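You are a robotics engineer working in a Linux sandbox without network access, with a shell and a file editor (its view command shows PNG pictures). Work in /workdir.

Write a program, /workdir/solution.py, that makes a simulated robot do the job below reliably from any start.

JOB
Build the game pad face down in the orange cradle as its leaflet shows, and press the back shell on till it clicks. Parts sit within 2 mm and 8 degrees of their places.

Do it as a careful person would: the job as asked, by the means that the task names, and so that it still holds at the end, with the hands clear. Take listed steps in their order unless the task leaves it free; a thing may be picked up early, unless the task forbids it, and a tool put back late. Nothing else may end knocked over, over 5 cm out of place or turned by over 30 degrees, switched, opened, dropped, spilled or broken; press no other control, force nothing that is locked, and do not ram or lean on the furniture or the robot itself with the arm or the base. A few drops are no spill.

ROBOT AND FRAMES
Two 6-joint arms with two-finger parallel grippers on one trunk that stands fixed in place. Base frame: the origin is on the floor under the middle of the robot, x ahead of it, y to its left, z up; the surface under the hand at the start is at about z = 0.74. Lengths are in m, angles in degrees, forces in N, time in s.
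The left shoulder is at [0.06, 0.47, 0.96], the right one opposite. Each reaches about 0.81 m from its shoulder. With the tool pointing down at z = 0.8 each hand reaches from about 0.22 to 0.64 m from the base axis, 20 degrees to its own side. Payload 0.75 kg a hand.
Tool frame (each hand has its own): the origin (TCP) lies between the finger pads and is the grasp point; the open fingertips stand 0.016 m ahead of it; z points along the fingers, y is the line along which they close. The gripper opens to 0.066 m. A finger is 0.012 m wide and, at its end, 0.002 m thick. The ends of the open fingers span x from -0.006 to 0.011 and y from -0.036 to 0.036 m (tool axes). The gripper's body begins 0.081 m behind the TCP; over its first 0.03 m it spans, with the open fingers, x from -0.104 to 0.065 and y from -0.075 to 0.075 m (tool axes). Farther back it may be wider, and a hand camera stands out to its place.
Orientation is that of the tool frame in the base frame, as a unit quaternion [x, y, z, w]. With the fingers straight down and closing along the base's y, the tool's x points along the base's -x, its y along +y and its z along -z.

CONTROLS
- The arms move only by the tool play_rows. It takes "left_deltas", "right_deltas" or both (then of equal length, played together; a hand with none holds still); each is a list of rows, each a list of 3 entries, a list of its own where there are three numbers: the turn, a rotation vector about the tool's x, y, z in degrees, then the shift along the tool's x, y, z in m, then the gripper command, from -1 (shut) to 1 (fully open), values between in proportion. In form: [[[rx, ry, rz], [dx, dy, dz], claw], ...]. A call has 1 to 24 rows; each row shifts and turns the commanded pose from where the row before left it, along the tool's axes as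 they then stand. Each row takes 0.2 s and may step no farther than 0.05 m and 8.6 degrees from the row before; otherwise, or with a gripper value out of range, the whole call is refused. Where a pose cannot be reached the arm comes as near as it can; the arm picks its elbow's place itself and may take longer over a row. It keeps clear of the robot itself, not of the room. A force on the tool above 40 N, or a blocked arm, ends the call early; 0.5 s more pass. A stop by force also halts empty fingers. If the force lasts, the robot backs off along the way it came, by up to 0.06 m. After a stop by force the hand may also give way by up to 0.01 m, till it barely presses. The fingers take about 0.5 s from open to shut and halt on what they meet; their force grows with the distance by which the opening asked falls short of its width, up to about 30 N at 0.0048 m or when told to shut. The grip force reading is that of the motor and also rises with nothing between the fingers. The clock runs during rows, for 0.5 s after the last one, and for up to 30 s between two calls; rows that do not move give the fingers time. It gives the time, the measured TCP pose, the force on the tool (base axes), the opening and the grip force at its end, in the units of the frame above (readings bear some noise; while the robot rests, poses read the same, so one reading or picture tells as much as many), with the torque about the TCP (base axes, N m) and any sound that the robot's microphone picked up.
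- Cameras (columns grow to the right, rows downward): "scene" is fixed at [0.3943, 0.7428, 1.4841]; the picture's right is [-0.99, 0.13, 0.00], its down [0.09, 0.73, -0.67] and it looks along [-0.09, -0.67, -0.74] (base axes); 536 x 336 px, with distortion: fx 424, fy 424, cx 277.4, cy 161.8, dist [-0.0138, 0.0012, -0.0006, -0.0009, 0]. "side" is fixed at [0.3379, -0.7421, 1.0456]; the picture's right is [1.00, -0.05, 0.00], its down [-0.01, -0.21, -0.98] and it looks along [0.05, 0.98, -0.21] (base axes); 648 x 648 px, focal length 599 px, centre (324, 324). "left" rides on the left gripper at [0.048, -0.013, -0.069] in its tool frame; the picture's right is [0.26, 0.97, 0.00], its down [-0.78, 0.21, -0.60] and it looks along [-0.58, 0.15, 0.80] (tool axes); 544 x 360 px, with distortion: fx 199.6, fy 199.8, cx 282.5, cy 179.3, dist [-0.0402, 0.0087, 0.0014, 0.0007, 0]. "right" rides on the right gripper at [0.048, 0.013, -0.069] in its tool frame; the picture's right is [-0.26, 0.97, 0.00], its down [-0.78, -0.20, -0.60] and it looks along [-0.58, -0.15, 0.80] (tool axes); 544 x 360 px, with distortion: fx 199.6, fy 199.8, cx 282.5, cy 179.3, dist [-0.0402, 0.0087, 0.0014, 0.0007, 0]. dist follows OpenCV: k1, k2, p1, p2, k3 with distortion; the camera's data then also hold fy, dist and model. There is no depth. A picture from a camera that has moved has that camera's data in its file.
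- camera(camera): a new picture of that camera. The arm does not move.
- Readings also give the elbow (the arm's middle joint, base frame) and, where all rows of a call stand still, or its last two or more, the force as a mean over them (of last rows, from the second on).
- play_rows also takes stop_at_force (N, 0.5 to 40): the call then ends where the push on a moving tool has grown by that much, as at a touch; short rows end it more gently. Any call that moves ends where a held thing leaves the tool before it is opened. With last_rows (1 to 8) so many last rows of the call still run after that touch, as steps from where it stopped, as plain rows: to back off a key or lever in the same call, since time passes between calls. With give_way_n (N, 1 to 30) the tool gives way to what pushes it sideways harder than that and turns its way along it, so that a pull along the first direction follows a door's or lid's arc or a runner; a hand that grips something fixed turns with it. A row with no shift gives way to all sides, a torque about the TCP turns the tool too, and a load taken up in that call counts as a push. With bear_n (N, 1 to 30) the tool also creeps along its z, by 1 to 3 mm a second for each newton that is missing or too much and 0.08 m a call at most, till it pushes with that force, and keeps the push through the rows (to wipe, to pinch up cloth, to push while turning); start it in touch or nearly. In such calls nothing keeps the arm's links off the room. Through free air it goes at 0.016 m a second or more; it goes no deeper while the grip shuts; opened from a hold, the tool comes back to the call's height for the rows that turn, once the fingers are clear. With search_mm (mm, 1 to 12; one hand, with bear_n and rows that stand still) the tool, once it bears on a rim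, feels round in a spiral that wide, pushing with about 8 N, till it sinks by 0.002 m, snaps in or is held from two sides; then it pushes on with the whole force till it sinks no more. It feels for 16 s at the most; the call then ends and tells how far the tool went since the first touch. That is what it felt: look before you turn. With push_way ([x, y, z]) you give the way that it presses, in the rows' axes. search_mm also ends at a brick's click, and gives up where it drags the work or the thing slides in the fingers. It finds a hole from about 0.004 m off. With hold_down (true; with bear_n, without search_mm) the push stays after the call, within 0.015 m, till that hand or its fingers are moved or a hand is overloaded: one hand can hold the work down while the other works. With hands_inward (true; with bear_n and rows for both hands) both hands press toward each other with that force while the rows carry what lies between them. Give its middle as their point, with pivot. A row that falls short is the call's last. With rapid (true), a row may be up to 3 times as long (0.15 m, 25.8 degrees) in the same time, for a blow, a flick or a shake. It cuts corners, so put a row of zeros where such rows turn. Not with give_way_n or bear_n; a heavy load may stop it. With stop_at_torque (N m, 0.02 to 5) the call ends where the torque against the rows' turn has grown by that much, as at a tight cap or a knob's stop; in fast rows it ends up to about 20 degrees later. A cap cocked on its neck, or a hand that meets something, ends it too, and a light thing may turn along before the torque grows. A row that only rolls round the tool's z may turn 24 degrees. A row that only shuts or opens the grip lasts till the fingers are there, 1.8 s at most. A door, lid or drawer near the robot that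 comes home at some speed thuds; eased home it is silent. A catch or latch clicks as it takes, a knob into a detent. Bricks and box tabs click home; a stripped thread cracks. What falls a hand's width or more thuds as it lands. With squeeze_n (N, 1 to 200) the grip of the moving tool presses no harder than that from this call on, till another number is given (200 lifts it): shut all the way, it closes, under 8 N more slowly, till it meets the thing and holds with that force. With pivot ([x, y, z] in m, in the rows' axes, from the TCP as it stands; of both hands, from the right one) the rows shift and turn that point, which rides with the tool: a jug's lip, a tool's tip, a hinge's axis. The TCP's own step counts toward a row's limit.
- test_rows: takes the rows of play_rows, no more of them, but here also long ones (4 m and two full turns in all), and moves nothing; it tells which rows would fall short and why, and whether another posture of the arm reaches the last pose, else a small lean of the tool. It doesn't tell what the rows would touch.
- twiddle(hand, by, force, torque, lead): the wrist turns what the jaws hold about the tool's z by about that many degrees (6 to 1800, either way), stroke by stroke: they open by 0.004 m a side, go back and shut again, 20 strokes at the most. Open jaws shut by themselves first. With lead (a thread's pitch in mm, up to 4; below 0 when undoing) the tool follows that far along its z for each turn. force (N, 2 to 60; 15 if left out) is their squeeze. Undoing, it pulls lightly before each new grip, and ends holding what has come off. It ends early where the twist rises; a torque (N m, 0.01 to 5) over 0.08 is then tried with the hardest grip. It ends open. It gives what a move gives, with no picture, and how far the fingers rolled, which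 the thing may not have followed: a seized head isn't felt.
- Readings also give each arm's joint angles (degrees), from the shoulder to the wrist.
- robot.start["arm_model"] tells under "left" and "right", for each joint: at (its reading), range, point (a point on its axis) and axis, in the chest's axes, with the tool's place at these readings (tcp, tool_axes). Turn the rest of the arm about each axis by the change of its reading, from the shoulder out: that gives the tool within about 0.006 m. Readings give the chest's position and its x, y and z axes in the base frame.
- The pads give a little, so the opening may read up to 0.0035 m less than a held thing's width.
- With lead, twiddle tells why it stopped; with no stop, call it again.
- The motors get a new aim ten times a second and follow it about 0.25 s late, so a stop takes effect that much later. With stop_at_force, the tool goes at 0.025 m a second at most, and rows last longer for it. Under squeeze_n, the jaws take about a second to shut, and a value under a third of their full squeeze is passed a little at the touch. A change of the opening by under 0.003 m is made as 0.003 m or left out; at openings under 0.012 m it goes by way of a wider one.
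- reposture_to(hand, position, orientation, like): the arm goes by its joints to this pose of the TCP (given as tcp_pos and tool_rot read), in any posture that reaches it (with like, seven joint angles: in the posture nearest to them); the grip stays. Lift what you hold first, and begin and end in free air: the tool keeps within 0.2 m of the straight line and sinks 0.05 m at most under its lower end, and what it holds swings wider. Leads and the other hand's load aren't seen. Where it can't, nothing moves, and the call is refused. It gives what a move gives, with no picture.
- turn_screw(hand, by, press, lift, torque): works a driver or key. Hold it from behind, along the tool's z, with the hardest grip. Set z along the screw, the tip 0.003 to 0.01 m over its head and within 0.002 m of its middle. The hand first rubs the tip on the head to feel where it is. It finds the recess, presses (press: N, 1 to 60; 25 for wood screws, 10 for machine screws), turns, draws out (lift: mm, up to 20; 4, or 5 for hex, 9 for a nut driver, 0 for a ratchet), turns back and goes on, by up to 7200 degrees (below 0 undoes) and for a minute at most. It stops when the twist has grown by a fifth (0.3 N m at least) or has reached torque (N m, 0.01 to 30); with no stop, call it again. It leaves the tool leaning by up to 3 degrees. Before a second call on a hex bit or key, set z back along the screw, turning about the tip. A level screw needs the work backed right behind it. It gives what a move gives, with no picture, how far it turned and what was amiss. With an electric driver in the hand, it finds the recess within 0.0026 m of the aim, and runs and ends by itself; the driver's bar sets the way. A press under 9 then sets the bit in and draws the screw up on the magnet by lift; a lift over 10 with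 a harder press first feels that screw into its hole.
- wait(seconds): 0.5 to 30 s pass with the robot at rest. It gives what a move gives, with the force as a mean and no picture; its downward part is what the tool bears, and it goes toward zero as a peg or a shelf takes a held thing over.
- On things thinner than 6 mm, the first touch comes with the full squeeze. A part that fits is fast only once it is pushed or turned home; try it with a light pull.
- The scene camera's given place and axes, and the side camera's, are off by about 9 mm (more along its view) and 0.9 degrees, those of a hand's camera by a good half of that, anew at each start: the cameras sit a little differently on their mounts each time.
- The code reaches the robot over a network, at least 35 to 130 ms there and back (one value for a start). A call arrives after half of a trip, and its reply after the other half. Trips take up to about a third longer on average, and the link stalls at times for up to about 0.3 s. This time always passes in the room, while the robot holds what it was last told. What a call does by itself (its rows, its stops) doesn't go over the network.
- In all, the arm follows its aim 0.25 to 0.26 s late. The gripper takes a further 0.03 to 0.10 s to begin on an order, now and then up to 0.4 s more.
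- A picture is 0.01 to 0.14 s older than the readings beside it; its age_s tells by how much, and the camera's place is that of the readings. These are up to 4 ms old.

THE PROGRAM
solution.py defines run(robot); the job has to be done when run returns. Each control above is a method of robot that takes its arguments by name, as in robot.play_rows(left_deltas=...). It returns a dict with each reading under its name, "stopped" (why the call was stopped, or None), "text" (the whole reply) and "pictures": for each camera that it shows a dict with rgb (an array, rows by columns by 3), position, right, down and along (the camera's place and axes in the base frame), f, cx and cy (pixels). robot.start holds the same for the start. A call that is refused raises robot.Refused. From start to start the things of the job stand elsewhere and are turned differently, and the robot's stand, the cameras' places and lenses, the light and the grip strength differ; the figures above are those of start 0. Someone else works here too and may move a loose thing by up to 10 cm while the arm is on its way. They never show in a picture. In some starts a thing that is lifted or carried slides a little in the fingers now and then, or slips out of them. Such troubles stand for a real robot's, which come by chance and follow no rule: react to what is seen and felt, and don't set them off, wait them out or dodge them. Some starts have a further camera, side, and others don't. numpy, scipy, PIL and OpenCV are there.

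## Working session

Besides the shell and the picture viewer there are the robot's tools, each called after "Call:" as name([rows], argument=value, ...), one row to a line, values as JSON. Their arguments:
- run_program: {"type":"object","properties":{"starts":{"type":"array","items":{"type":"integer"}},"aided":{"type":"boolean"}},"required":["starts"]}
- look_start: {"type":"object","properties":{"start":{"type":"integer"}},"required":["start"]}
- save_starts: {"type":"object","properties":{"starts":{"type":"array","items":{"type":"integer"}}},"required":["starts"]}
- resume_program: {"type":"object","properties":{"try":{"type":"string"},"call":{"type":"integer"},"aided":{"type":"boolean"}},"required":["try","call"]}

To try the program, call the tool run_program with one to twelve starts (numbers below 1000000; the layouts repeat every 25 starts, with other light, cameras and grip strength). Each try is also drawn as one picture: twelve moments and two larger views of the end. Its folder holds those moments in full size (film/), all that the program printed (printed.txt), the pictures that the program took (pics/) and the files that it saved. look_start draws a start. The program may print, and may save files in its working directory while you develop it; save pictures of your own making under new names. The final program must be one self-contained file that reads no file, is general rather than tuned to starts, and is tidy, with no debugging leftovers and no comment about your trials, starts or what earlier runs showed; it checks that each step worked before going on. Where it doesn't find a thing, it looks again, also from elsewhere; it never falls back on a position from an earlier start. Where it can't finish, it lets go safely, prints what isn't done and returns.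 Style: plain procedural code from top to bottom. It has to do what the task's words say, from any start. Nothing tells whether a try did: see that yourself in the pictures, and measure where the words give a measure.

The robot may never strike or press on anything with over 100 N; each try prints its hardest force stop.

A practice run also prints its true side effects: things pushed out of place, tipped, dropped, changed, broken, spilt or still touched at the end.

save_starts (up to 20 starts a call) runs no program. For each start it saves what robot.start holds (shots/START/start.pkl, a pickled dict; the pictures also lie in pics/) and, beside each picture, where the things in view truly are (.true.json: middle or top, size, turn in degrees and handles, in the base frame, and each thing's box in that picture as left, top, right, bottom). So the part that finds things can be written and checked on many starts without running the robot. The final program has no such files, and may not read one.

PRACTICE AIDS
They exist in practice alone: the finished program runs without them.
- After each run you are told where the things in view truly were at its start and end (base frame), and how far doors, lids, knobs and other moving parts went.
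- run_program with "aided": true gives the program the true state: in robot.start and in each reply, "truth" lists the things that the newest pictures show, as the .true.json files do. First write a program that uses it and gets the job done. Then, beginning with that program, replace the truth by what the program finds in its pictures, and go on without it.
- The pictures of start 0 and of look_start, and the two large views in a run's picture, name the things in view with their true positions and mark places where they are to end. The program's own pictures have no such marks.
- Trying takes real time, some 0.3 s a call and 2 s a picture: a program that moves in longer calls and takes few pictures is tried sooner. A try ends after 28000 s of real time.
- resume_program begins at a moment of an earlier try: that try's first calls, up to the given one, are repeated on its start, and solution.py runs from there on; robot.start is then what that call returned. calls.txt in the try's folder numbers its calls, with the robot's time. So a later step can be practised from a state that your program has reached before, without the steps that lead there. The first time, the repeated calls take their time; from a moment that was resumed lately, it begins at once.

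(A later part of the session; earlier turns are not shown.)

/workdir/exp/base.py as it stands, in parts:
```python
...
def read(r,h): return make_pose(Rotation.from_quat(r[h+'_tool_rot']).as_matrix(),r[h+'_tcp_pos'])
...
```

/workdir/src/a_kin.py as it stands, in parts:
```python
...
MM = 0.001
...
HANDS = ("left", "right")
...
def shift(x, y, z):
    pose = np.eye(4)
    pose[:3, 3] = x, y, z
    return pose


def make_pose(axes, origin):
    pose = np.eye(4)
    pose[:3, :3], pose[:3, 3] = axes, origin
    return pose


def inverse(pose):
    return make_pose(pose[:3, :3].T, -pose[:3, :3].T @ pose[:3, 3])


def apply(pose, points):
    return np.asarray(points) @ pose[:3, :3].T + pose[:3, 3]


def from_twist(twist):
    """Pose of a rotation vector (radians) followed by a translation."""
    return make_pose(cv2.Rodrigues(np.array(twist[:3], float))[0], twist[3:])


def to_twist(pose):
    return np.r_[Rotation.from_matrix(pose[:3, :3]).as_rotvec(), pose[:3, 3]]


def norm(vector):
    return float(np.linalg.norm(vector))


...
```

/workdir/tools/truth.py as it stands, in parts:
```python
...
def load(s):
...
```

View /workdir/v/a.png

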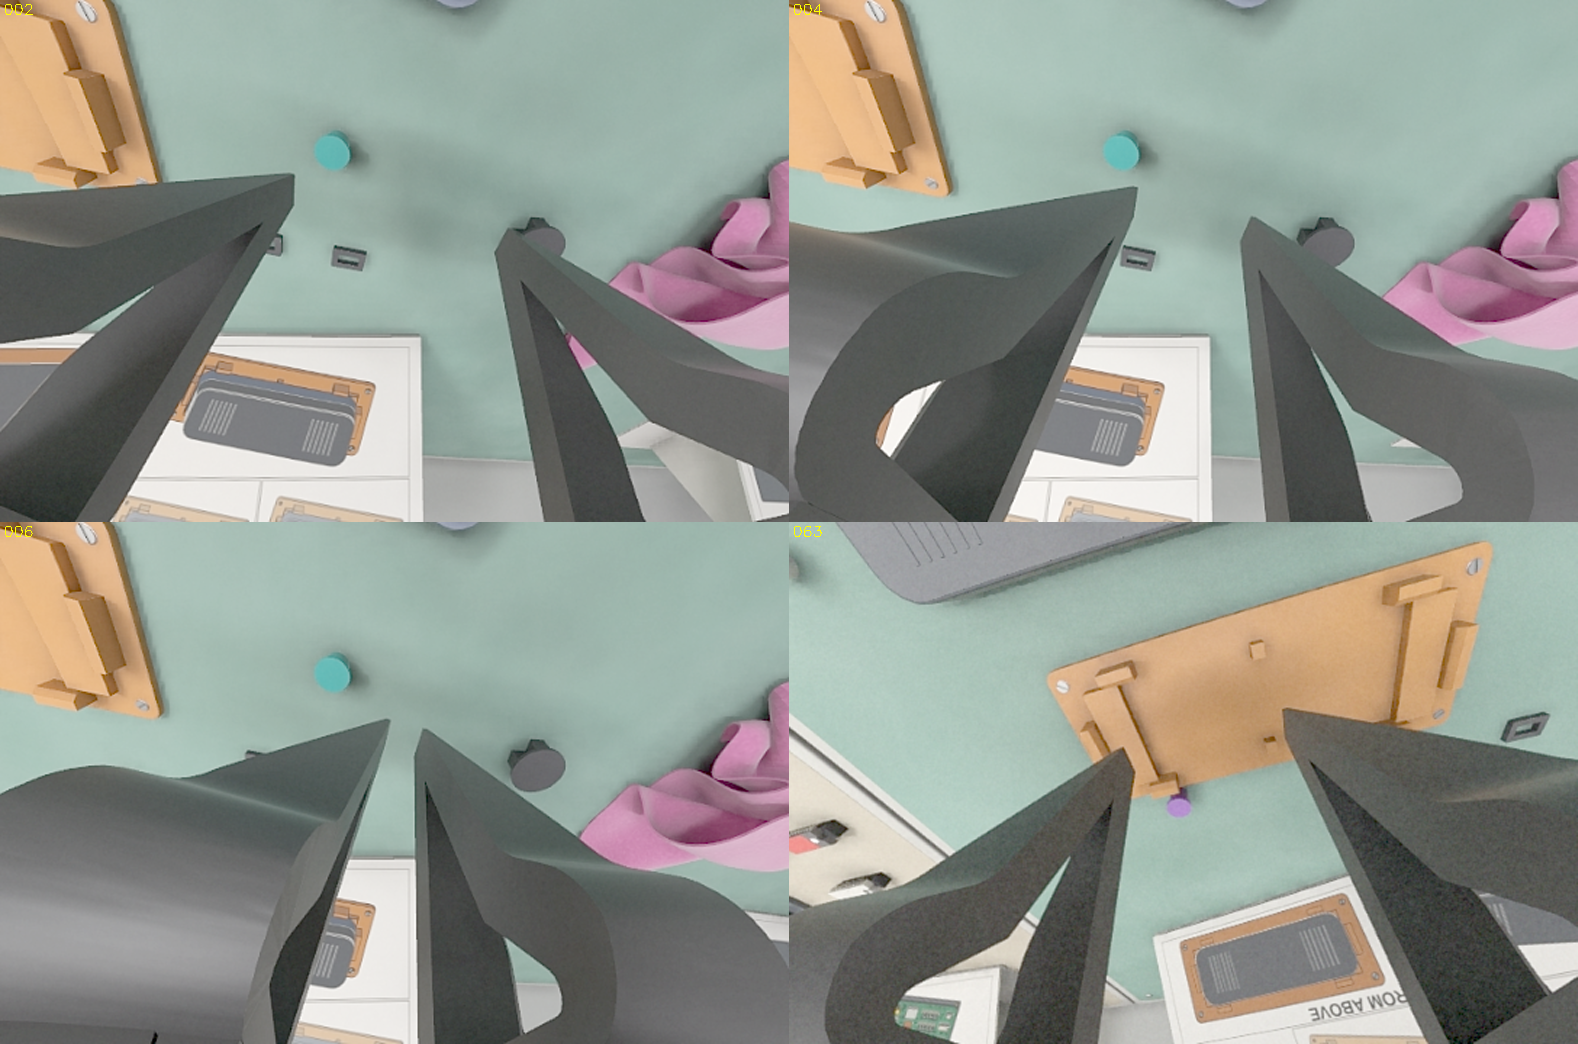

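```bash
cd /workdir && cat > src/b_mesh.py <<'E'

# ---------------------------------------------------------------- shapes (mm, in each thing's own frame)

def box(length, width, x=0.0, y=0.0):
    return np.array([(1, -1), (1, 1), (-1, 1), (-1, -1)]) * (length / 2, width / 2) + (x, y)


def circle(diameter, x=0.0, y=0.0, corners=24):
    angles = np.arange(corners) * 2 * np.pi / corners
    return np.c_[np.cos(angles), np.sin(angles)] * diameter / 2 + (x, y)


def rounded(length, width, radius, x=0.0, y=0.0):
    angles = np.radians(np.add.outer([-90, 0, 90, 180], np.linspace(0, 90, 5))).ravel()
    centres = np.repeat(box(length - 2 * radius, width - 2 * radius, x, y), 5, axis=0)
    return centres + radius * np.c_[np.cos(angles), np.sin(angles)]


def cross(span, arm, x=0.0, y=0.0):
    corners = np.outer(1j ** np.arange(4), [span - arm * 1j, span + arm * 1j, arm + arm * 1j]).ravel() / 2
    return np.c_[corners.real + x, corners.imag + y]


def at_height(outline, z):
    return np.c_[outline, np.full(len(outline), z)]


def walls(lower, upper):
    return [[np.array([lower[i - 1], lower[i], upper[i], upper[i - 1]])] for i in range(len(lower))]


def loft(colour, levels, holes=()):
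    """Faces of a solid through (outline, height) levels, with holes right through it."""
    rings = [at_height(outline, z) for outline, z in levels]
    low = [at_height(hole, levels[0][1]) for hole in holes]
    high = [at_height(hole, levels[-1][1]) for hole in holes]
    faces = [[rings[-1]] + high, [rings[0][::-1]] + low]
    for lower, upper in zip(rings, rings[1:]):
        faces += walls(lower, upper)
    for lower, upper in zip(low, high):
        faces += walls(lower[::-1], upper[::-1])
    return [(colour, loops) for loops in faces]


def slab(colour, outline, bottom, top, holes=()):
    return loft(colour, [(outline, bottom), (outline, top)], holes)


def make_mesh(faces):
    """Arrays (m) of the edges and planes of a list of (colour, loops) faces."""
    loops = [(i, loop * MM) for i, (_, face) in enumerate(faces) for loop in face]
    normal = np.array([np.cross(face[0], np.roll(face[0], -1, axis=0)).sum(axis=0) for _, face in faces])
    return SimpleNamespace(
        start=np.vstack([loop for _, loop in loops]),
        end=np.vstack([np.roll(loop, -1, axis=0) for _, loop in loops]),
        face=np.concatenate([np.full(len(loop), i) for i, loop in loops]),
        normal=normal / np.linalg.norm(normal, axis=1, keepdims=True),
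        middle=np.array([face[0].mean(axis=0) * MM for _, face in faces]),
        paint=np.array([list(PAINT).index(colour) for colour, _ in faces]))

E
cat > src/d_vision.py <<'E'

# ---------------------------------------------------------------- drawing the model as a camera would see it

FINE = 2
FINGERS = -2
MAT = -1


def make_view(picture):
    """The picture without lens distortion, at FINE times its size."""
    rows, columns = picture["rgb"].shape[:2]
    lens = np.array([[picture["f"], 0, picture["cx"]], [0, picture.get("fy", picture["f"]), picture["cy"]], [0, 0, 1]])
    focal, centre = picture["f"] * FINE, np.array([picture["cx"], picture["cy"]]) * FINE
    lens[:2, 2] -= PIXEL_CENTRE
    ideal = np.array([[focal, 0, centre[0]], [0, focal, centre[1]], [0, 0, 1]])
    maps = cv2.initUndistortRectifyMap(lens, np.array(picture.get("dist", np.zeros(5)), float), None, ideal,
                                       (columns * FINE, rows * FINE), cv2.CV_32FC1)
    image = cv2.remap(picture["rgb"].astype(np.float32), *maps, cv2.INTER_CUBIC, borderMode=cv2.BORDER_REPLICATE)
    return SimpleNamespace(image=image, focal=focal, centre=centre, size=np.array(image.shape[1::-1]))


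def project(view, points):
    return points[..., :2] / np.maximum(points[..., 2:], 0.002) * view.focal + view.centre


def rays(view, pixels):
    return np.concatenate([(pixels - view.centre) / view.focal, np.ones(np.shape(pixels)[:-1] + (1,))], axis=-1)


def counted(first, counts):
    """Which run each entry belongs to, and its value, for runs first, first + 1, ... of these lengths."""
    run = np.repeat(np.arange(len(counts)), counts)
    return run, np.arange(len(run)) + np.repeat(first - np.cumsum(counts) + counts, counts)


def render(view, bodies, corner, size, zoom=1.0):
    """Rasterise (owner, mesh, pose in the camera) bodies: the face and 1 / depth at each pixel of a window."""
    width, height = int(size[0] * zoom), int(size[1] * zoom)
    lens = SimpleNamespace(focal=view.focal * zoom, centre=(view.centre - corner + 0.5) * zoom - 0.5)
    nearest = np.zeros(width * height, np.int64)
    owners, paints, normals = [[MAT]], [[0]], [np.zeros((1, 3))]
    for owner, mesh, pose in bodies:
        normal = mesh.normal @ pose[:3, :3].T
        offset = np.sum(normal * apply(pose, mesh.middle), axis=1)
        facing = offset[mesh.face] < -1e-6
        a, b, face = apply(pose, mesh.start[facing]), apply(pose, mesh.end[facing]), mesh.face[facing]
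        cut = (a[:, 2] < 0.002) != (b[:, 2] < 0.002)
        knee = a[cut] + (b[cut] - a[cut]) * (0.002 - a[cut, 2:]) / (b[cut, 2:] - a[cut, 2:])
        a, b = project(lens, np.vstack([a[~cut], a[cut], knee])), project(lens, np.vstack([b[~cut], knee, b[cut]]))
        face = np.r_[face[~cut], face[cut], face[cut]]
        ends = np.clip(np.ceil(np.sort(np.c_[a[:, 1], b[:, 1]])), 0, height).astype(int)
        edge, row = counted(ends[:, 0], ends[:, 1] - ends[:, 0])
        x = a[edge, 0] + (row - a[edge, 1]) * (b - a)[edge, 0] / (b - a)[edge, 1]
        order = np.lexsort((x, row, face[edge]))
        x = np.clip(np.ceil(x[order]), 0, width).astype(int).reshape(-1, 2)
        row, face = row[order[::2]], face[edge[order[::2]]]
        plane = normal[face] / offset[face, None] * 1e7
        near = np.sum(plane * rays(lens, np.c_[x[:, 0], row]), axis=1).astype(np.int64) << 16
        slope = (plane[:, 0] / lens.focal).astype(np.int64) << 16
        span, step = counted(0, x[:, 1] - x[:, 0])
        np.maximum.at(nearest, (row * width + x[:, 0])[span] + step,
                      (near + face + sum(map(len, owners)))[span] + slope[span] * step)
        owners.append([owner] * len(normal))
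        paints.append(mesh.paint)
        normals.append(normal)
    nearest = nearest.reshape(height, width)
    return SimpleNamespace(face=(nearest & 0xFFFF).astype(np.int32), near=(nearest >> 16).astype(np.float32) / 1e7,
                           owner=np.concatenate(owners), paint=np.concatenate(paints), normal=np.vstack(normals))


def shade(drawing, up):
    """Expected colour of each face under light from above."""
    level = np.where(drawing.owner == MAT, 1.0, drawing.normal @ up)
    return (np.array(list(PAINT.values()))[drawing.paint] * (0.6 + 0.4 * level[:, None])).astype(np.float32)


def sums_by(index, values, count):
    return np.stack([np.bincount(index, values[:, c], count) for c in range(values.shape[1])], axis=1)


def adapt_colours(drawing, colour, image, inner):
    """Face colours as the picture shows them at the inner pixels; thin faces follow others of their paint."""
    face = drawing.face[inner]
    seen, area = sums_by(face, image[inner], len(colour)), np.bincount(face, minlength=len(colour))[:, None]
    expected = colour * area
    gain = (seen.sum() + 1) / (expected.sum() + 1)
    paint_gain = ((sums_by(drawing.paint, seen, len(PAINT)) + 500 * gain)
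                  / (sums_by(drawing.paint, expected, len(PAINT)) + 500))
    return ((seen + 6 * colour * paint_gain[drawing.paint]) / (area + 6)).astype(np.float32)


def grow(mask, pixels):
    return cv2.dilate(mask.astype(np.uint8), np.ones((2 * pixels + 1,) * 2, np.uint8)) > 0


def slopes(image):
    return cv2.Sobel(image, cv2.CV_32F, 1, 0, scale=1 / 8), cv2.Sobel(image, cv2.CV_32F, 0, 1, scale=1 / 8)


def window_for(view, bodies, owner, margin):
    """Corner and size of the part of the picture round a body, or None if it is out of view."""
    points = np.vstack([apply(pose, mesh.start) for who, mesh, pose in bodies if who == owner])
    pixels = project(view, points)
    low = np.maximum(pixels.min(axis=0) - margin, 0).astype(int) // 4 * 4
    high = np.minimum(pixels.max(axis=0) + margin, view.size).astype(int) // 4 * 4
    return (low, high - low) if points[:, 2].max() > 0.02 and np.all(high - low >= 16) else None


def cut_out(view, corner, size):
    return view.image[corner[1]:corner[1] + size[1], corner[0]:corner[0] + size[0]]


# ---------------------------------------------------------------- matching the drawing to the picture

def edge_field(image):
    """Colour gradients, saturated so that faint and strong edges count nearly alike."""
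    field = np.dstack(slopes(cv2.GaussianBlur(image, (0, 0), 0.9)))
    return field / np.sqrt(np.sum(field ** 2, axis=2, keepdims=True) + 36)


def best_shift(view, bodies, owner, up, reach):
    """Slide the drawn body over the picture by up to reach pixels: the best score and its shift."""
    window = window_for(view, bodies, owner, 8)
    if window is None:
        return 0.0, np.zeros(2)
    corner, size = window
    step = 4 if size.prod() > 60000 else 2
    reach = int(np.ceil(reach / step))
    drawing = render(view, bodies, corner, size, 2 / step)
    who = drawing.owner[drawing.face[::2, ::2]]
    drawn = edge_field(cv2.resize(shade(drawing, up)[drawing.face], None, fx=0.5, fy=0.5, interpolation=cv2.INTER_AREA))
    drawn *= (grow(who == owner, 1) & ~(grow(who == FINGERS, 2) & (owner != FINGERS)))[..., None]
    around = size + 2 * reach * step
    seen = cv2.getRectSubPix(view.image, tuple(map(int, around)), tuple(map(float, corner + (size - 1) / 2)))
    seen = edge_field(cv2.resize(seen, tuple(map(int, around // step)), interpolation=cv2.INTER_AREA))
    score = sum(cv2.matchTemplate(seen[..., c:c + 3].copy(), drawn[..., c:c + 3].copy(), cv2.TM_CCORR) for c in (0, 3))
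    row, column = np.unravel_index(score.argmax(), score.shape)
    return float(score.max() / (np.sum(drawn ** 2) + 5)), (np.array([column, row]) - reach) * step


def profiles(image, pixels, normals, half):
    """Colour slopes across edges, averaged a little along them."""
    across = np.arange(-half - 1, half + 2)[None, :, None] * normals[:, None]
    total = 0
    for side in (-2, 0, 2):
        places = (pixels[:, None] + across + side * normals[:, None, ::-1] * (1, -1)).astype(np.float32)
        total = total + cv2.remap(image, places, None, cv2.INTER_LINEAR, borderMode=cv2.BORDER_REPLICATE)
    return (total[:, 2:] - total[:, :-2]) / 6


def match_edges(view, bodies, owner, up, reach, adapt):
    """Points on the body's drawn edges, and how well the picture fits at each offset across them."""
    window = window_for(view, bodies, owner, 14)
    if window is None:
        return None
    corner, size = window
    drawing = render(view, bodies, corner, size)
    colour = shade(drawing, up)
    sharp = colour[drawing.face]
    jump = np.zeros(drawing.face.shape, bool)
    jump[:, 1:] |= cv2.transform(cv2.absdiff(sharp[:, 1:], sharp[:, :-1]), np.ones((1, 3))) > 18
    jump[1:] |= cv2.transform(cv2.absdiff(sharp[1:], sharp[:-1]), np.ones((1, 3))) > 18
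    who = drawing.owner[drawing.face]
    vague = drawing.paint[drawing.face] == list(PAINT).index("vague")
    usable = jump & grow(who == owner, 1) & ~grow(vague | (who == FINGERS) & (owner != FINGERS), 6)
    row, column = np.nonzero(usable[8:-8, 8:-8])
    keep = np.unique(row // 3 * size[0] + column // 3, return_index=True)[1]
    keep = keep[np.linspace(0, len(keep) - 1, min(len(keep), 1200)).astype(int)]
    row, column = row[keep] + 8, column[keep] + 8
    beside = np.array([(0, 0), (0, -1), (-1, 0)])
    side = beside[drawing.near[row[:, None] + beside[:, 0], column[:, None] + beside[:, 1]].argmax(axis=1)]
    row, column = row + side[:, 0], column + side[:, 1]
    own = who[row, column] == owner
    row, column = row[own], column[own]
    if len(row) < 12:
        return None
    inner = ~grow(jump, 2)
    adapted = adapt_colours(drawing, colour, cut_out(view, corner, size), inner)
    faces = drawing.face[inner & (who == owner)]
    tint = np.median(np.linalg.norm(hue(adapted[faces]) - hue(colour[faces]), axis=1)) if len(faces) else 0.0
    colour = adapted if adapt else colour
    if size.prod() < 50000:
        drawn = cv2.resize(colour[render(view, bodies, corner, size, 2).face], None, fx=0.5, fy=0.5,
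                           interpolation=cv2.INTER_AREA)
    else:
        drawn = colour[drawing.face]
    dx, dy = slopes(cv2.GaussianBlur(sharp, (0, 0), 1.5))
    patch = np.mgrid[-2:3, -2:3].reshape(2, 1, -1)
    dx, dy = (d[row[:, None] + patch[0], column[:, None] + patch[1]] for d in (dx, dy))
    angle = 0.5 * np.arctan2(2 * np.sum(dx * dy, axis=(1, 2)), np.sum(dx * dx - dy * dy, axis=(1, 2)))
    normals, pixels = np.c_[np.cos(angle), np.sin(angle)], np.c_[column, row].astype(float)
    taper = np.hanning(13)[1:-1].astype(np.float32)
    model = profiles(cv2.GaussianBlur(drawn, (0, 0), 1.4), pixels, normals, 5)
    seen = profiles(view.image, pixels + corner, normals, 5 + reach)
    seen = np.lib.stride_tricks.sliding_window_view(seen, len(taper), axis=1)
    shared = np.einsum("nsck,nkc->ns", seen, model * taper[:, None])
    seen_power = np.einsum("nsck,nsck,k->ns", seen, seen, taper)
    model_power = np.einsum("nkc,nkc,k->n", model, model, taper)[:, None]
    fit = shared / np.sqrt((seen_power + 0.08 * model_power + 15) * (model_power + 15))
    points = rays(view, pixels + corner) / drawing.near[row, column, None]
    return SimpleNamespace(points=points, pixels=pixels + corner, normals=normals, fit=fit, tint=float(tint))


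def hue(colours):
    """Colour regardless of brightness."""
    return (colours + 8) / np.sum(colours + 8, axis=-1, keepdims=True)


def edge_offsets(edges, expected, spread):
    """For each edge point the best fitting offset near the expected one, and how well it fits."""
    reach = edges.fit.shape[1] // 2
    before, fit, after = edges.fit[:, :-2], edges.fit[:, 1:-1], edges.fit[:, 2:]
    offsets = np.arange(1 - reach, reach) + 0.5 * (after - before) / np.maximum(2 * fit - before - after, 1e-6)
    merit = np.where((fit >= before) & (fit > after), fit, 0) / (1 + ((offsets - expected[:, None]) / spread) ** 2 / 4)
    best = np.arange(len(fit)), merit.argmax(axis=1)
    return np.where(merit[best] > 0, offsets[best], 0), np.where(merit[best] > 0, fit[best], 0)


def edge_motion(view, edges, pose, local):
    """How far edge points have moved across their edges at this pose, and how that changes with the pose."""
    points = apply(pose, local)
    moved = np.sum((project(view, points) - edges.pixels) * edges.normals, axis=1)
    along = np.c_[edges.normals, -np.sum(edges.normals * points[:, :2], axis=1) / points[:, 2]]
    along = (along * view.focal / points[:, 2:]) @ pose[:3, :3]
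    return moved, np.c_[np.cross(local, along), along]


def fit_pose(view, bodies, owner, up, pose, prior, doubt, passes=((10, False), (5, True), (4, True))):
    """Refine a body's pose in the camera from the picture's edges, given a prior pose and its covariance."""
    stiffness, drawn_at = np.linalg.inv(doubt), next(p for who, _, p in bodies if who == owner)
    for reach, adapt in passes:
        moved = [(who, mesh, pose @ inverse(drawn_at) @ p if who == owner else p) for who, mesh, p in bodies]
        edges = match_edges(view, moved, owner, up, reach, adapt)
        if edges is None:
            return None
        local = apply(inverse(pose), edges.points)
        noise = 0.6 ** 2 * (1 + len(local) / 100)
        for spread in np.geomspace(reach / 2, 0.7, 8):
            expected, jacobian = edge_motion(view, edges, pose, local)
            offsets, fit = edge_offsets(edges, expected, spread)
            error = offsets - expected
            weight = np.clip(fit * 2 - 0.8, 0, 1) ** 2 / (1 + (error / spread / 1.5) ** 2) ** 2
            information = jacobian.T @ (jacobian * weight[:, None]) / noise
            pull = jacobian.T @ (weight * error) / noise
            step = np.linalg.solve(information + stiffness, pull - stiffness @ to_twist(inverse(prior) @ pose))
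            pose = pose @ from_twist(step)
    good = (fit > 0.55) & (np.abs(error) < 1.5)
    return SimpleNamespace(pose=pose, information=information, pull=pull - information @ step, share=good.mean(),
                           count=int(good.sum()), tint=edges.tint, quality=float(weight.mean()),
                           edges=edges, local=local, error=error, weight=weight)

E
sed -i '1s/^/from types import SimpleNamespace\n\n/' src/a_kin.py
cat > exp/pmodels.py <<'E'
PIXEL_CENTRE=0.0
PAINT = {"mat": (96, 135, 116), "vague": (30, 30, 30), "finger": (30, 32, 30), "navy": (72, 80, 108), "cradle": (205, 125, 62),
         "steel": (170, 170, 170), "black": (58, 57, 60), "charcoal": (78, 78, 84), "yellow": (220, 185, 70),
         "orange": (225, 125, 55), "teal": (50, 155, 150), "purple": (130, 70, 175), "white": (215, 213, 205),
         "grey": (145, 145, 150), "lime": (120, 190, 118), "pink": (222, 140, 160), "board": (55, 140, 85), "ring": (150,150,150)}
import json,os
P0=dict(
 shell=dict(L=168,W=58,R=11,ledge=14,lipL=164,lipW=54,lipR=9,H=18,inL=160,inW=50,inR=7,floor=2,blk=7,dx=42,dS=32,cS=26,cA=9,my=-7,mL=35,mW=13,mx=8.5,mhL=12,mhW=6.5,
   bx=-42,bS=34,bp=9,bD=11.5,rD=17,rH=.2,py=19,mpx=11,mpy=8,boD=6,boH=10,pD=3,pH=13,ptD=1.2,ptH=15,qx=72,qy=8,q2x=-72,q2y=8,qoD=8,qoH=15,qD=3.5,qH=20,qtD=1.5,qtH=23),
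 cradle=dict(L=204,W=84,R=5,H=4,sx=94,sy=34,sD=7,sH=.8,rx=76,rL=14,rW=58,rH=10,ex=84.5,eT=5,eW=30,eH=18,eC=3,eCz=3,gx=70,gL=16,gy=29.5,gT=5,gH=18,cy=25,cL=6,cW=6,cH=10),
 button=dict(D=15,d=11,h=13,H=15),
 dkey=dict(D=30,S=25,A=8,h=13,H=15),
 mkey=dict(L=15,W=10,l=11,w=5.5,h=12,H=14),
 dpad=dict(L=38,W=46,R=3,H=2,py=19,hD=3.8,a=8.5,b=8.5,D=10,d=6.5,dH=3.6,pD=4,pH=4),
 bpad=dict(L=38,W=46,R=3,H=2,py=19,hD=3.8,a=9,b=9,D=10,d=6.5,dH=3.6,pD=4,pH=4),
 mpad=dict(L=36,W=26,R=3,H=2,px=11,py=8,hD=3.8,a=8.5,b=-6,D=10,d=6.5,dH=3.6,pD=4,pH=4),
 board=dict(L=153,W=43,R=3,H=1.6,qx=72,qy=8,q2x=-72,q2y=8,hD=4.2,cx=0,cy=13,cL=26,cW=13,cH=11,kx=40,ky=-5,kD=18,kH=5,ix=-38,iy=-6,iL=18,iW=6,iH=4),
 back=dict(L=168,W=58,R=11,h=15,tL=166,tW=56,tR=10,H=17),
 finger=dict(tz=16,xa=-4,xb=6,t=2,y0=0,xc=-16,xd=18,t2=12,y2=0,Xa=-4,Xb=6,Xc=-16,Xd=18,T=2,T2=12),
)
PAR={k:dict(v) for k,v in P0.items()}
if os.path.exists('/workdir/exp/par.json'):
    for k,v in json.load(open('/workdir/exp/par.json')).items(): PAR[k].update({a:b for a,b in v.items() if a in PAR[k]})
def pin(x,y,floor,boD,boH,D,H,tD,tH):
    return slab('navy',circle(boD,x,y,16),floor,boH)+loft('navy',[(circle(D,x,y,12),boH),(circle(D,x,y,12),H),(circle(tD,x,y,12),tH)])
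def build(name,par=None,colour=None):
    p=SimpleNamespace(**(par or PAR[name]))
    if name=='shell':
        B=[(p.bx+i*p.bp,j*p.bp) for i,j in((1,-1),(-1,-1),(1,1),(-1,1))]
        bh=[circle(p.bD,*b) for b in B];mh=[box(p.mhL,p.mhW,s*p.mx,p.my) for s in(-1,1)];dh=[cross(p.cS,p.cA,p.dx)]
        inner=rounded(p.inL,p.inW,p.inR)
        f=slab('navy',rounded(p.L,p.W,p.R),0,p.ledge,[inner])+slab('navy',rounded(p.lipL,p.lipW,p.lipR),p.ledge,p.H,[inner])+slab('navy',inner,0,p.floor,bh+mh+dh)
        f+=slab('navy',rounded(p.dS,p.dS,1.5,p.dx),p.floor,p.blk,dh)+slab('navy',rounded(p.mL,p.mW,1.5,0,p.my),p.floor,p.blk,mh)+slab('navy',rounded(p.bS,p.bS,1.5,p.bx),p.floor,p.blk,bh)
        for b,h,c in zip(B,bh,colour or ['ring']*4): f+=slab(c,circle(p.rD,*b),p.blk,p.blk+p.rH,[h])
        for x,y in[(p.dx,p.py),(p.dx,-p.py),(p.bx,p.py),(p.bx,-p.py),(p.mpx,p.mpy),(-p.mpx,p.mpy)]: f+=pin(x,y,p.floor,p.boD,p.boH,p.pD,p.pH,p.ptD,p.ptH)
        for x,y in[(p.qx,p.qy),(p.q2x,p.q2y)]: f+=pin(x,y,p.floor,p.qoD,p.qoH,p.qD,p.qH,p.qtD,p.qtH)
    if name=='cradle':
        f=slab('cradle',rounded(p.L,p.W,p.R),0,p.H)
        for s in(-1,1):
            f+=slab('cradle',box(p.rL,p.rW,s*p.rx),p.H,p.rH)+slab('cradle',box(p.cL,p.cW,0,s*p.cy),p.H,p.cH)
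            e=box(p.eT,p.eW,s*(p.ex+p.eT/2));f+=loft('cradle',[(e,p.H),(e,p.eH-p.eCz),(box(p.eT-p.eC,p.eW,s*(p.ex+p.eT/2+p.eC/2)),p.eH)])
            for t in(-1,1):
                f+=slab('steel',circle(p.sD,s*p.sx,t*p.sy,16),p.H,p.H+p.sH)
                e=box(p.gL,p.gT,s*p.gx,t*(p.gy+p.gT/2));f+=loft('cradle',[(e,p.H),(e,p.gH-p.eCz),(box(p.gL,p.gT-p.eC,s*p.gx,t*(p.gy+p.gT/2+p.eC/2)),p.gH)])
    if name=='button': f=slab(colour,circle(p.d),0,p.h)+slab(colour,circle(p.D),p.h,p.H)
    if name=='dkey': f=slab('black',cross(p.S,p.A),0,p.h)+slab('black',circle(p.D,corners=32),p.h,p.H)
    if name=='mkey': f=slab('yellow',box(p.l,p.w),0,p.h)+slab('yellow',box(p.L,p.W),p.h,p.H)
    if name in('dpad','bpad','mpad'):
        c={'dpad':'grey','bpad':'lime','mpad':'pink'}[name]
        H=[(p.px,p.py),(-p.px,p.py)] if name=='mpad' else [(0,p.py),(0,-p.py)]
        D={'dpad':[(p.a,0),(-p.a,0),(0,p.b),(0,-p.b)],'bpad':[(i*p.a,j*p.b) for i in(-1,1) for j in(-1,1)],'mpad':[(p.a,p.b),(-p.a,p.b)]}[name]
        f=slab(c,rounded(p.L,p.W,p.R),0,p.H,[circle(p.hD,*h,12) for h in H])
        for d in D: f+=loft(c,[(circle(p.D,*d,16),p.H),(circle(p.d,*d,16),p.dH)])+slab('black',circle(p.pD,*d,12),p.dH,p.pH)
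    if name=='board':
        f=slab('board',rounded(p.L,p.W,p.R),0,p.H,[circle(p.hD,p.qx,p.qy,16),circle(p.hD,p.q2x,p.q2y,16)])
        f+=slab('white',box(p.cL,p.cW,p.cx,p.cy),p.H,p.cH)+slab('steel',circle(p.kD,p.kx,p.ky),p.H,p.kH)+slab('black',box(p.iL,p.iW,p.ix,p.iy),p.H,p.iH)
    if name=='back':
        o=rounded(p.L,p.W,p.R);f=loft('charcoal',[(o,0),(o,p.h),(rounded(p.tL,p.tW,p.tR),p.H)])
    if name=='finger':
        f=[];w=colour*500
        for s,(xa,xb,xc,xd,t,t2) in((1,(p.xa,p.xb,p.xc,p.xd,p.t,p.t2)),(-1,(p.Xa,p.Xb,p.Xc,p.Xd,p.T,p.T2))):
            o=lambda a,b,y,t:box(b-a,t,(a+b)/2,s*(w+y+t/2))
            f+=loft('finger',[(o(xc,xd,p.y2,t2),-20),(o(xa,xb,p.y0,t),p.tz)])
            f+=loft('vague',[(o(xc-10,xd+8,0,30),-62),(o(xc-5,xd+10,0,26),-36),(o(xc,xd,p.y2,t2),-20)])
    return make_mesh(f)
E
cat > tools/dev.py <<'E'
import pickle,sys,time
for f in('src/a_kin.py','src/b_mesh.py','exp/pmodels.py','src/d_vision.py','exp/base.py'): exec(compile(open('/workdir/'+f).read(),f,'exec'))
np.set_printoptions(precision=2,suppress=True,linewidth=170)
def campose(p):
    u,_,v=np.linalg.svd(np.c_[p['right'],p['down'],p['along']]);return make_pose(u@v,p['position'])
def overlay(view,bodies,owner=None,res=None,margin=20,gam=.7):
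    c,s=window_for(view,bodies,owner,margin) if owner is not None else (np.zeros(2,int),view.size)
    z=2 if s.max()<400 else 1
    d=render(view,bodies,c,s,z);im=np.clip(cut_out(view,c,s),0,255)
    im=cv2.resize((255*(im/255)**gam).astype('u1'),None,fx=z,fy=z,interpolation=cv2.INTER_CUBIC)
    n=d.normal[d.face];pa=d.paint[d.face];e=np.zeros(d.face.shape,bool)
    e[1:]|=(np.abs(n[1:]-n[:-1]).sum(2)>.62)|(pa[1:]!=pa[:-1])|(np.abs(d.near[1:]-d.near[:-1])>.3);e[:,1:]|=(np.abs(n[:,1:]-n[:,:-1]).sum(2)>.62)|(pa[:,1:]!=pa[:,:-1])|(np.abs(d.near[:,1:]-d.near[:,:-1])>.3)
    im[e]=im[e]*.45+np.array([255,0,0])*.55
    return im[:,:,::-1].copy()
def sheet(ims,out,cols,w):
    h=int(w*np.median([i.shape[0]/i.shape[1] for i in ims]));o=[]
    for i in ims:
        k=min(w/i.shape[1],h/i.shape[0]);i=cv2.resize(i,None,fx=k,fy=k,interpolation=cv2.INTER_AREA if k<1 else cv2.INTER_LINEAR)[:h,:w]
        o.append(np.pad(i,((0,h-i.shape[0]),(0,w-i.shape[1]),(0,0))))
    while len(o)%cols:o.append(o[0]*0)
    cv2.imwrite(out,np.vstack([np.hstack(o[i:i+cols]) for i in range(0,len(o),cols)]))
def slide(view,pose,px):
    p=pose.copy();p[:2,3]+=px*pose[2,3]/view.focal;return p
def cov(deg,mm): return np.diag(np.r_[np.radians(np.ones(3)*deg),np.ones(3)*mm*MM]**2)
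E
cat > exp/t1.py <<'E'
exec(open('/workdir/tools/dev.py').read())
L=[l for l in pickle.load(open('runs/005_start1/log.pkl','rb')) if l['kind']=='pic']
ims=[]
for h in HANDS:
    M=[inverse(read(l['r'],h))@campose(l['pic']) for l in L if l['cam']==h]
    print(h,np.median([m[:3,3] for m in M],0)*1000,Rotation.from_matrix([m[:3,:3] for m in M]).mean().as_rotvec().round(4).tolist())
for i in(2,5,62,65):
    l=L[i];h=l['cam'];v=make_view(l['pic']);T=inverse(campose(l['pic']))@read(l['r'],h)
    b=[(FINGERS,build('finger',colour=l['r'][h+'_gripper_width']),T)]
    t=time.time();ims.append(overlay(v,b,gam=.5));print(time.time()-t,l['r'][h+'_gripper_width'])
print([l['r'][l['cam']+'_gripper_width'] for l in L if l['tag']=='fingers'])
sheet(ims,'v/a.png',2,700)
E
python3 exp/t1.py
```

```text
left [ 48.32 -12.78 -68.73] [-0.5432, -0.4192, 1.2654]
right [ 48.97  13.6  -68.21] [-0.4473, -0.583, 1.7602]
0.1916954517364502 0.066
0.10750603675842285 0.02
0.11562490463256836 0.066
0.10431694984436035 0.02
[0.066, 0.05, 0.035, 0.02, 0.01, 0.0, 0.066, 0.066, 0.05, 0.035, 0.02, 0.01, 0.0, 0.066]
```

View /workdir/v/a.png

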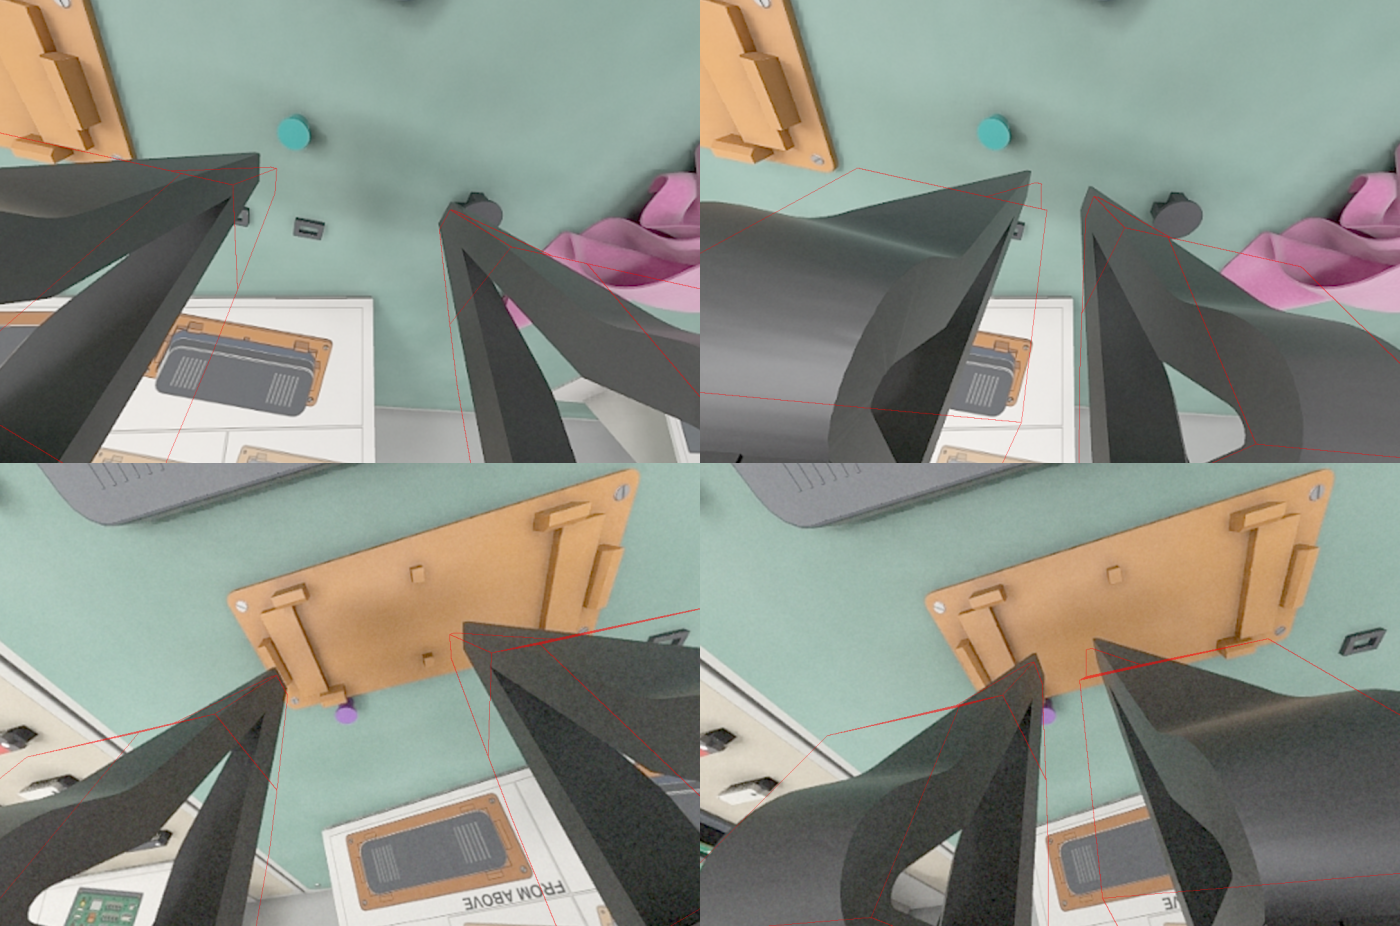

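```bash
cd /workdir && cat >> tools/dev.py <<'E'
def savepar(name):
    A=json.load(open('/workdir/exp/par.json')) if os.path.exists('/workdir/exp/par.json') else {}
    A[name]={k:round(float(v),3) for k,v in PAR[name].items()};json.dump(A,open('/workdir/exp/par.json','w'))
def bundle(name,obs,free,sig=2.,iters=4,reach=8,adapt=True,owner=0,verbose=True):
    """obs: namespaces view, others, arg, group, up; group: namespace pose, prior, doubt"""
    p0=np.array([PAR[name][k] for k in free],float)
    groups=list({id(o.group):o.group for o in obs}.values());gi={id(g):i for i,g in enumerate(groups)}
    n=len(free);N=n+6*len(groups)
    for it in range(iters):
        D=[];cache={}
        for o in obs:
            key=str(o.arg)
            if key not in cache:
                cache[key]=(build(name,colour=o.arg),[build(name,{**PAR[name],k:PAR[name][k]+.01},o.arg) for k in free])
            m,ms=cache[key]
            e=match_edges(o.view,o.others+[(owner,m,o.group.pose)],owner,o.up,reach,adapt)
            if e is None: o.share=0;continue
            loc=apply(inverse(o.group.pose),e.points)
            d=m.end-m.start;t=np.clip(((loc@d.T)-(m.start*d).sum(1))/((d*d).sum(1)+1e-15),0,1)
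            dist=(loc**2).sum(1)[:,None]-2*(loc@m.start.T+t*(loc@d.T))+(m.start**2).sum(1)+2*t*(m.start*d).sum(1)+t*t*(d*d).sum(1)
            j=dist.argmin(1);t=t[np.arange(len(j)),j][:,None]
            dP=np.stack([((x.start-m.start)[j]*(1-t)+(x.end-m.end)[j]*t)/.01 for x in ms],-1) if n else np.zeros((len(j),3,0))
            D.append((o,e,loc,dP))
        dp=np.zeros(n);pc=np.array([PAR[name][k] for k in free],float)
        for spread in np.geomspace(reach/2,.7 if reach<7 else 1.5,8):
            H=np.zeros((N,N));g=np.zeros(N);H[:n,:n]=np.eye(n)/sig**2;g[:n]=-(pc+dp-p0)/sig**2;E=[]
            for G in groups:
                s=slice(n+6*gi[id(G)],n+6*gi[id(G)]+6);K=np.linalg.inv(G.doubt);H[s,s]+=K;g[s]-=K@to_twist(inverse(G.prior)@G.pose)
            for o,e,loc,dP in D:
                ex,J=edge_motion(o.view,e,o.group.pose,loc+dP@dp);off,fit=edge_offsets(e,ex,spread);err=off-ex
                w=np.clip(fit*2-.8,0,1)**2/(1+(err/spread/1.5)**2)**2
                A=np.c_[np.einsum('ni,nik->nk',J[:,3:],dP),J];ix=np.r_[np.arange(n),n+6*gi[id(o.group)]+np.arange(6)]
                H[np.ix_(ix,ix)]+=A.T@(A*w[:,None])/4;g[ix]+=A.T@(w*err)/4
                o.share=((fit>.55)&(abs(err)<1.5)).mean();o.e,o.err,o.w=e,err,w;E.append(err[fit>.6])
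            x=np.linalg.solve(H,g);dp+=x[:n]
            for G in groups: G.pose=G.pose@from_twist(x[n+6*gi[id(G)]:][:6])
        for k,v in zip(free,pc+dp): PAR[name][k]=v
        if verbose: print('share %.2f mad %.2f'%(np.mean([o.share for o in obs]),np.median(abs(np.concatenate(E)))),'maxstep %.2f'%(abs(dp).max() if n else 0))
    sd=np.sqrt(np.diag(np.linalg.inv(H)))[:n]
    if verbose: print(' '.join(f'{k}={PAR[name][k]:.2f}'+(f'(±{s:.1f})' if s>.15 else '') for k,s in zip(free,sd)))
MOUNT={'left':from_twist([-0.5432,-0.4192,1.2654,.04832,-.01278,-.06873]),'right':from_twist([-0.4473,-0.583,1.7602,.04897,.0136,-.06821])}
def adjoint(T):
    R,p=T[:3,:3],T[:3,3];A=np.zeros((6,6));A[:3,:3]=A[3:,3:]=R;A[3:,:3]=np.cross(p,R.T).T;return A
def mount_doubt(h):
    A=adjoint(MOUNT[h]);return A@np.diag(np.r_[np.radians([.4]*3),.004,.004,.008]**2)@A.T
def find_fingers(v,h,w):
    best=[];m=build('finger',colour=w);up=-inverse(MOUNT[h])[:3,2]
    for dz in np.arange(-15,16,3)*MM:
        T=shift(0,0,dz)@inverse(MOUNT[h])
        for k in range(2):
            s,px=best_shift(v,[(FINGERS,m,T)],FINGERS,up,[60,16][k]);T=slide(v,T,px)
        best.append((s,T))
    return max(best,key=lambda b:b[0])
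E
cat > exp/t2.py <<'E'
exec(open('/workdir/tools/dev.py').read())
from scipy.optimize import least_squares
L=[l for l in pickle.load(open('runs/005_start1/log.pkl','rb')) if l['kind']=='pic']
v=make_view(L[2]['pic']);k=1088/700
D=[(66,-1,(259,153),(259,182),(85,462),(0,175)),(66,1,(453,204),(439,226),(478,462),(640,305)),(20,-1,(331,171),(329,195),(219,462),(135,215)),(20,1,(389,186),(381,209),(392,462),(540,298))]
def res(x):
    T=shift(*x[:3]*MM)@inverse(MOUNT['left']);r=list(x[:3]/20)
    for w,s,a,b,c,d in D:
        xa,xb,xc,xd,t2=x[3:8] if s>0 else x[8:13]
        P=project(v,apply(T,np.array([(xb,s*w/2,16),(xa,s*w/2,16),(xc,s*(w/2+x[13]),-20),(xb,s*(w/2+1.5),16),(xd,s*(w/2+t2),-20)])*MM))/k
        ln=lambda p,q,u:((q-p)[0]*(u-p)[1]-(q-p)[1]*(u-p)[0])/norm(q-p)
        r+=[*(P[0]-a),*(P[1]-b),ln(P[1],P[2],np.array(c)),ln(P[3],P[4],np.array(d))]
    return np.array(r)
s=least_squares(res,[0,0,0,-4,6,-16,18,12,-4,6,-16,18,12,0]);print(s.x,abs(s.fun).max())
PAR['finger'].update(dict(zip('xa xb xc xd t2 Xa Xb Xc Xd T2 y2'.split(),s.x[3:])));PAR['finger'].update(t=1.5,T=1.5)
obs=[]
for h in HANDS:
    F=[l for l in L if l['tag']=='fingers' and l['cam']==h][:5]
    sc,T=find_fingers(make_view(F[0]['pic']),h,.066);print(sc,(T@MOUNT[h])[:3,3]*1000)
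    G=SimpleNamespace(pose=T,prior=inverse(MOUNT[h]),doubt=mount_doubt(h),h=h)
    obs+=[SimpleNamespace(view=make_view(l['pic']),others=[],arg=l['r'][h+'_gripper_width'],group=G,up=-T[:3,2]) for l in F]
free='xa xb xc xd t2 Xa Xb Xc Xd T2 y2 y0 t T'.split()
bundle('finger',obs,free,owner=FINGERS,reach=14,adapt=False);bundle('finger',obs,free,owner=FINGERS,reach=5)
for o in obs[::5]: print(to_twist(o.group.pose@MOUNT[o.group.h])*[57.3,57.3,57.3,1e3,1e3,1e3])
savepar('finger')
sheet([overlay(o.view,[(FINGERS,build('finger',colour=o.arg),o.group.pose)],gam=.5)[150:550,250:850] for o in obs[::3]],'v/a.png',2,700)
E
python3 exp/t2.py
```

```text
[ -3.9    2.82  -5.52   1.97  11.8  -16.03  21.75   7.85   3.01  12.6  -12.36  17.5   21.37   5.2 ] 2.1586320314277714
0.4913139045238495 [-3.96  3.17 -6.  ]
0.5955872535705566 [ 4.11  3.29 -3.  ]
share 0.88 mad 0.38 maxstep 4.79
share 0.94 mad 0.22 maxstep 2.14
share 0.94 mad 0.17 maxstep 0.76
share 0.94 mad 0.16 maxstep 0.36
xa=1.59(±0.7) xb=11.54(±0.7) xc=-11.66(±0.7) xd=18.44(±0.7) t2=13.97(±0.4) Xa=1.59(±0.7) Xb=11.52(±0.7) Xc=-11.75(±0.7) Xd=18.10(±0.7) T2=14.65(±0.4) y2=3.51 y0=-0.10 t=1.75(±0.2) T=1.71(±0.2)
share 0.95 mad 0.15 maxstep 0.47
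share 0.95 mad 0.14 maxstep 0.22
share 0.95 mad 0.15 maxstep 0.12
share 0.94 mad 0.15 maxstep 0.03
xa=1.33(±0.7) xb=11.30(±0.7) xc=-11.81(±0.7) xd=17.98(±0.7) t2=14.56(±0.4) Xa=1.53(±0.7) Xb=11.43(±0.7) Xc=-11.60(±0.7) Xd=18.38(±0.7) T2=13.80(±0.4) y2=3.46 y0=-0.08 t=1.81(±0.2) T=1.64(±0.2)
[-0.45 -0.19  0.24 -3.68  0.98 -5.03]
[ 0.35 -0.21  0.09  3.77  2.4  -3.28]
```

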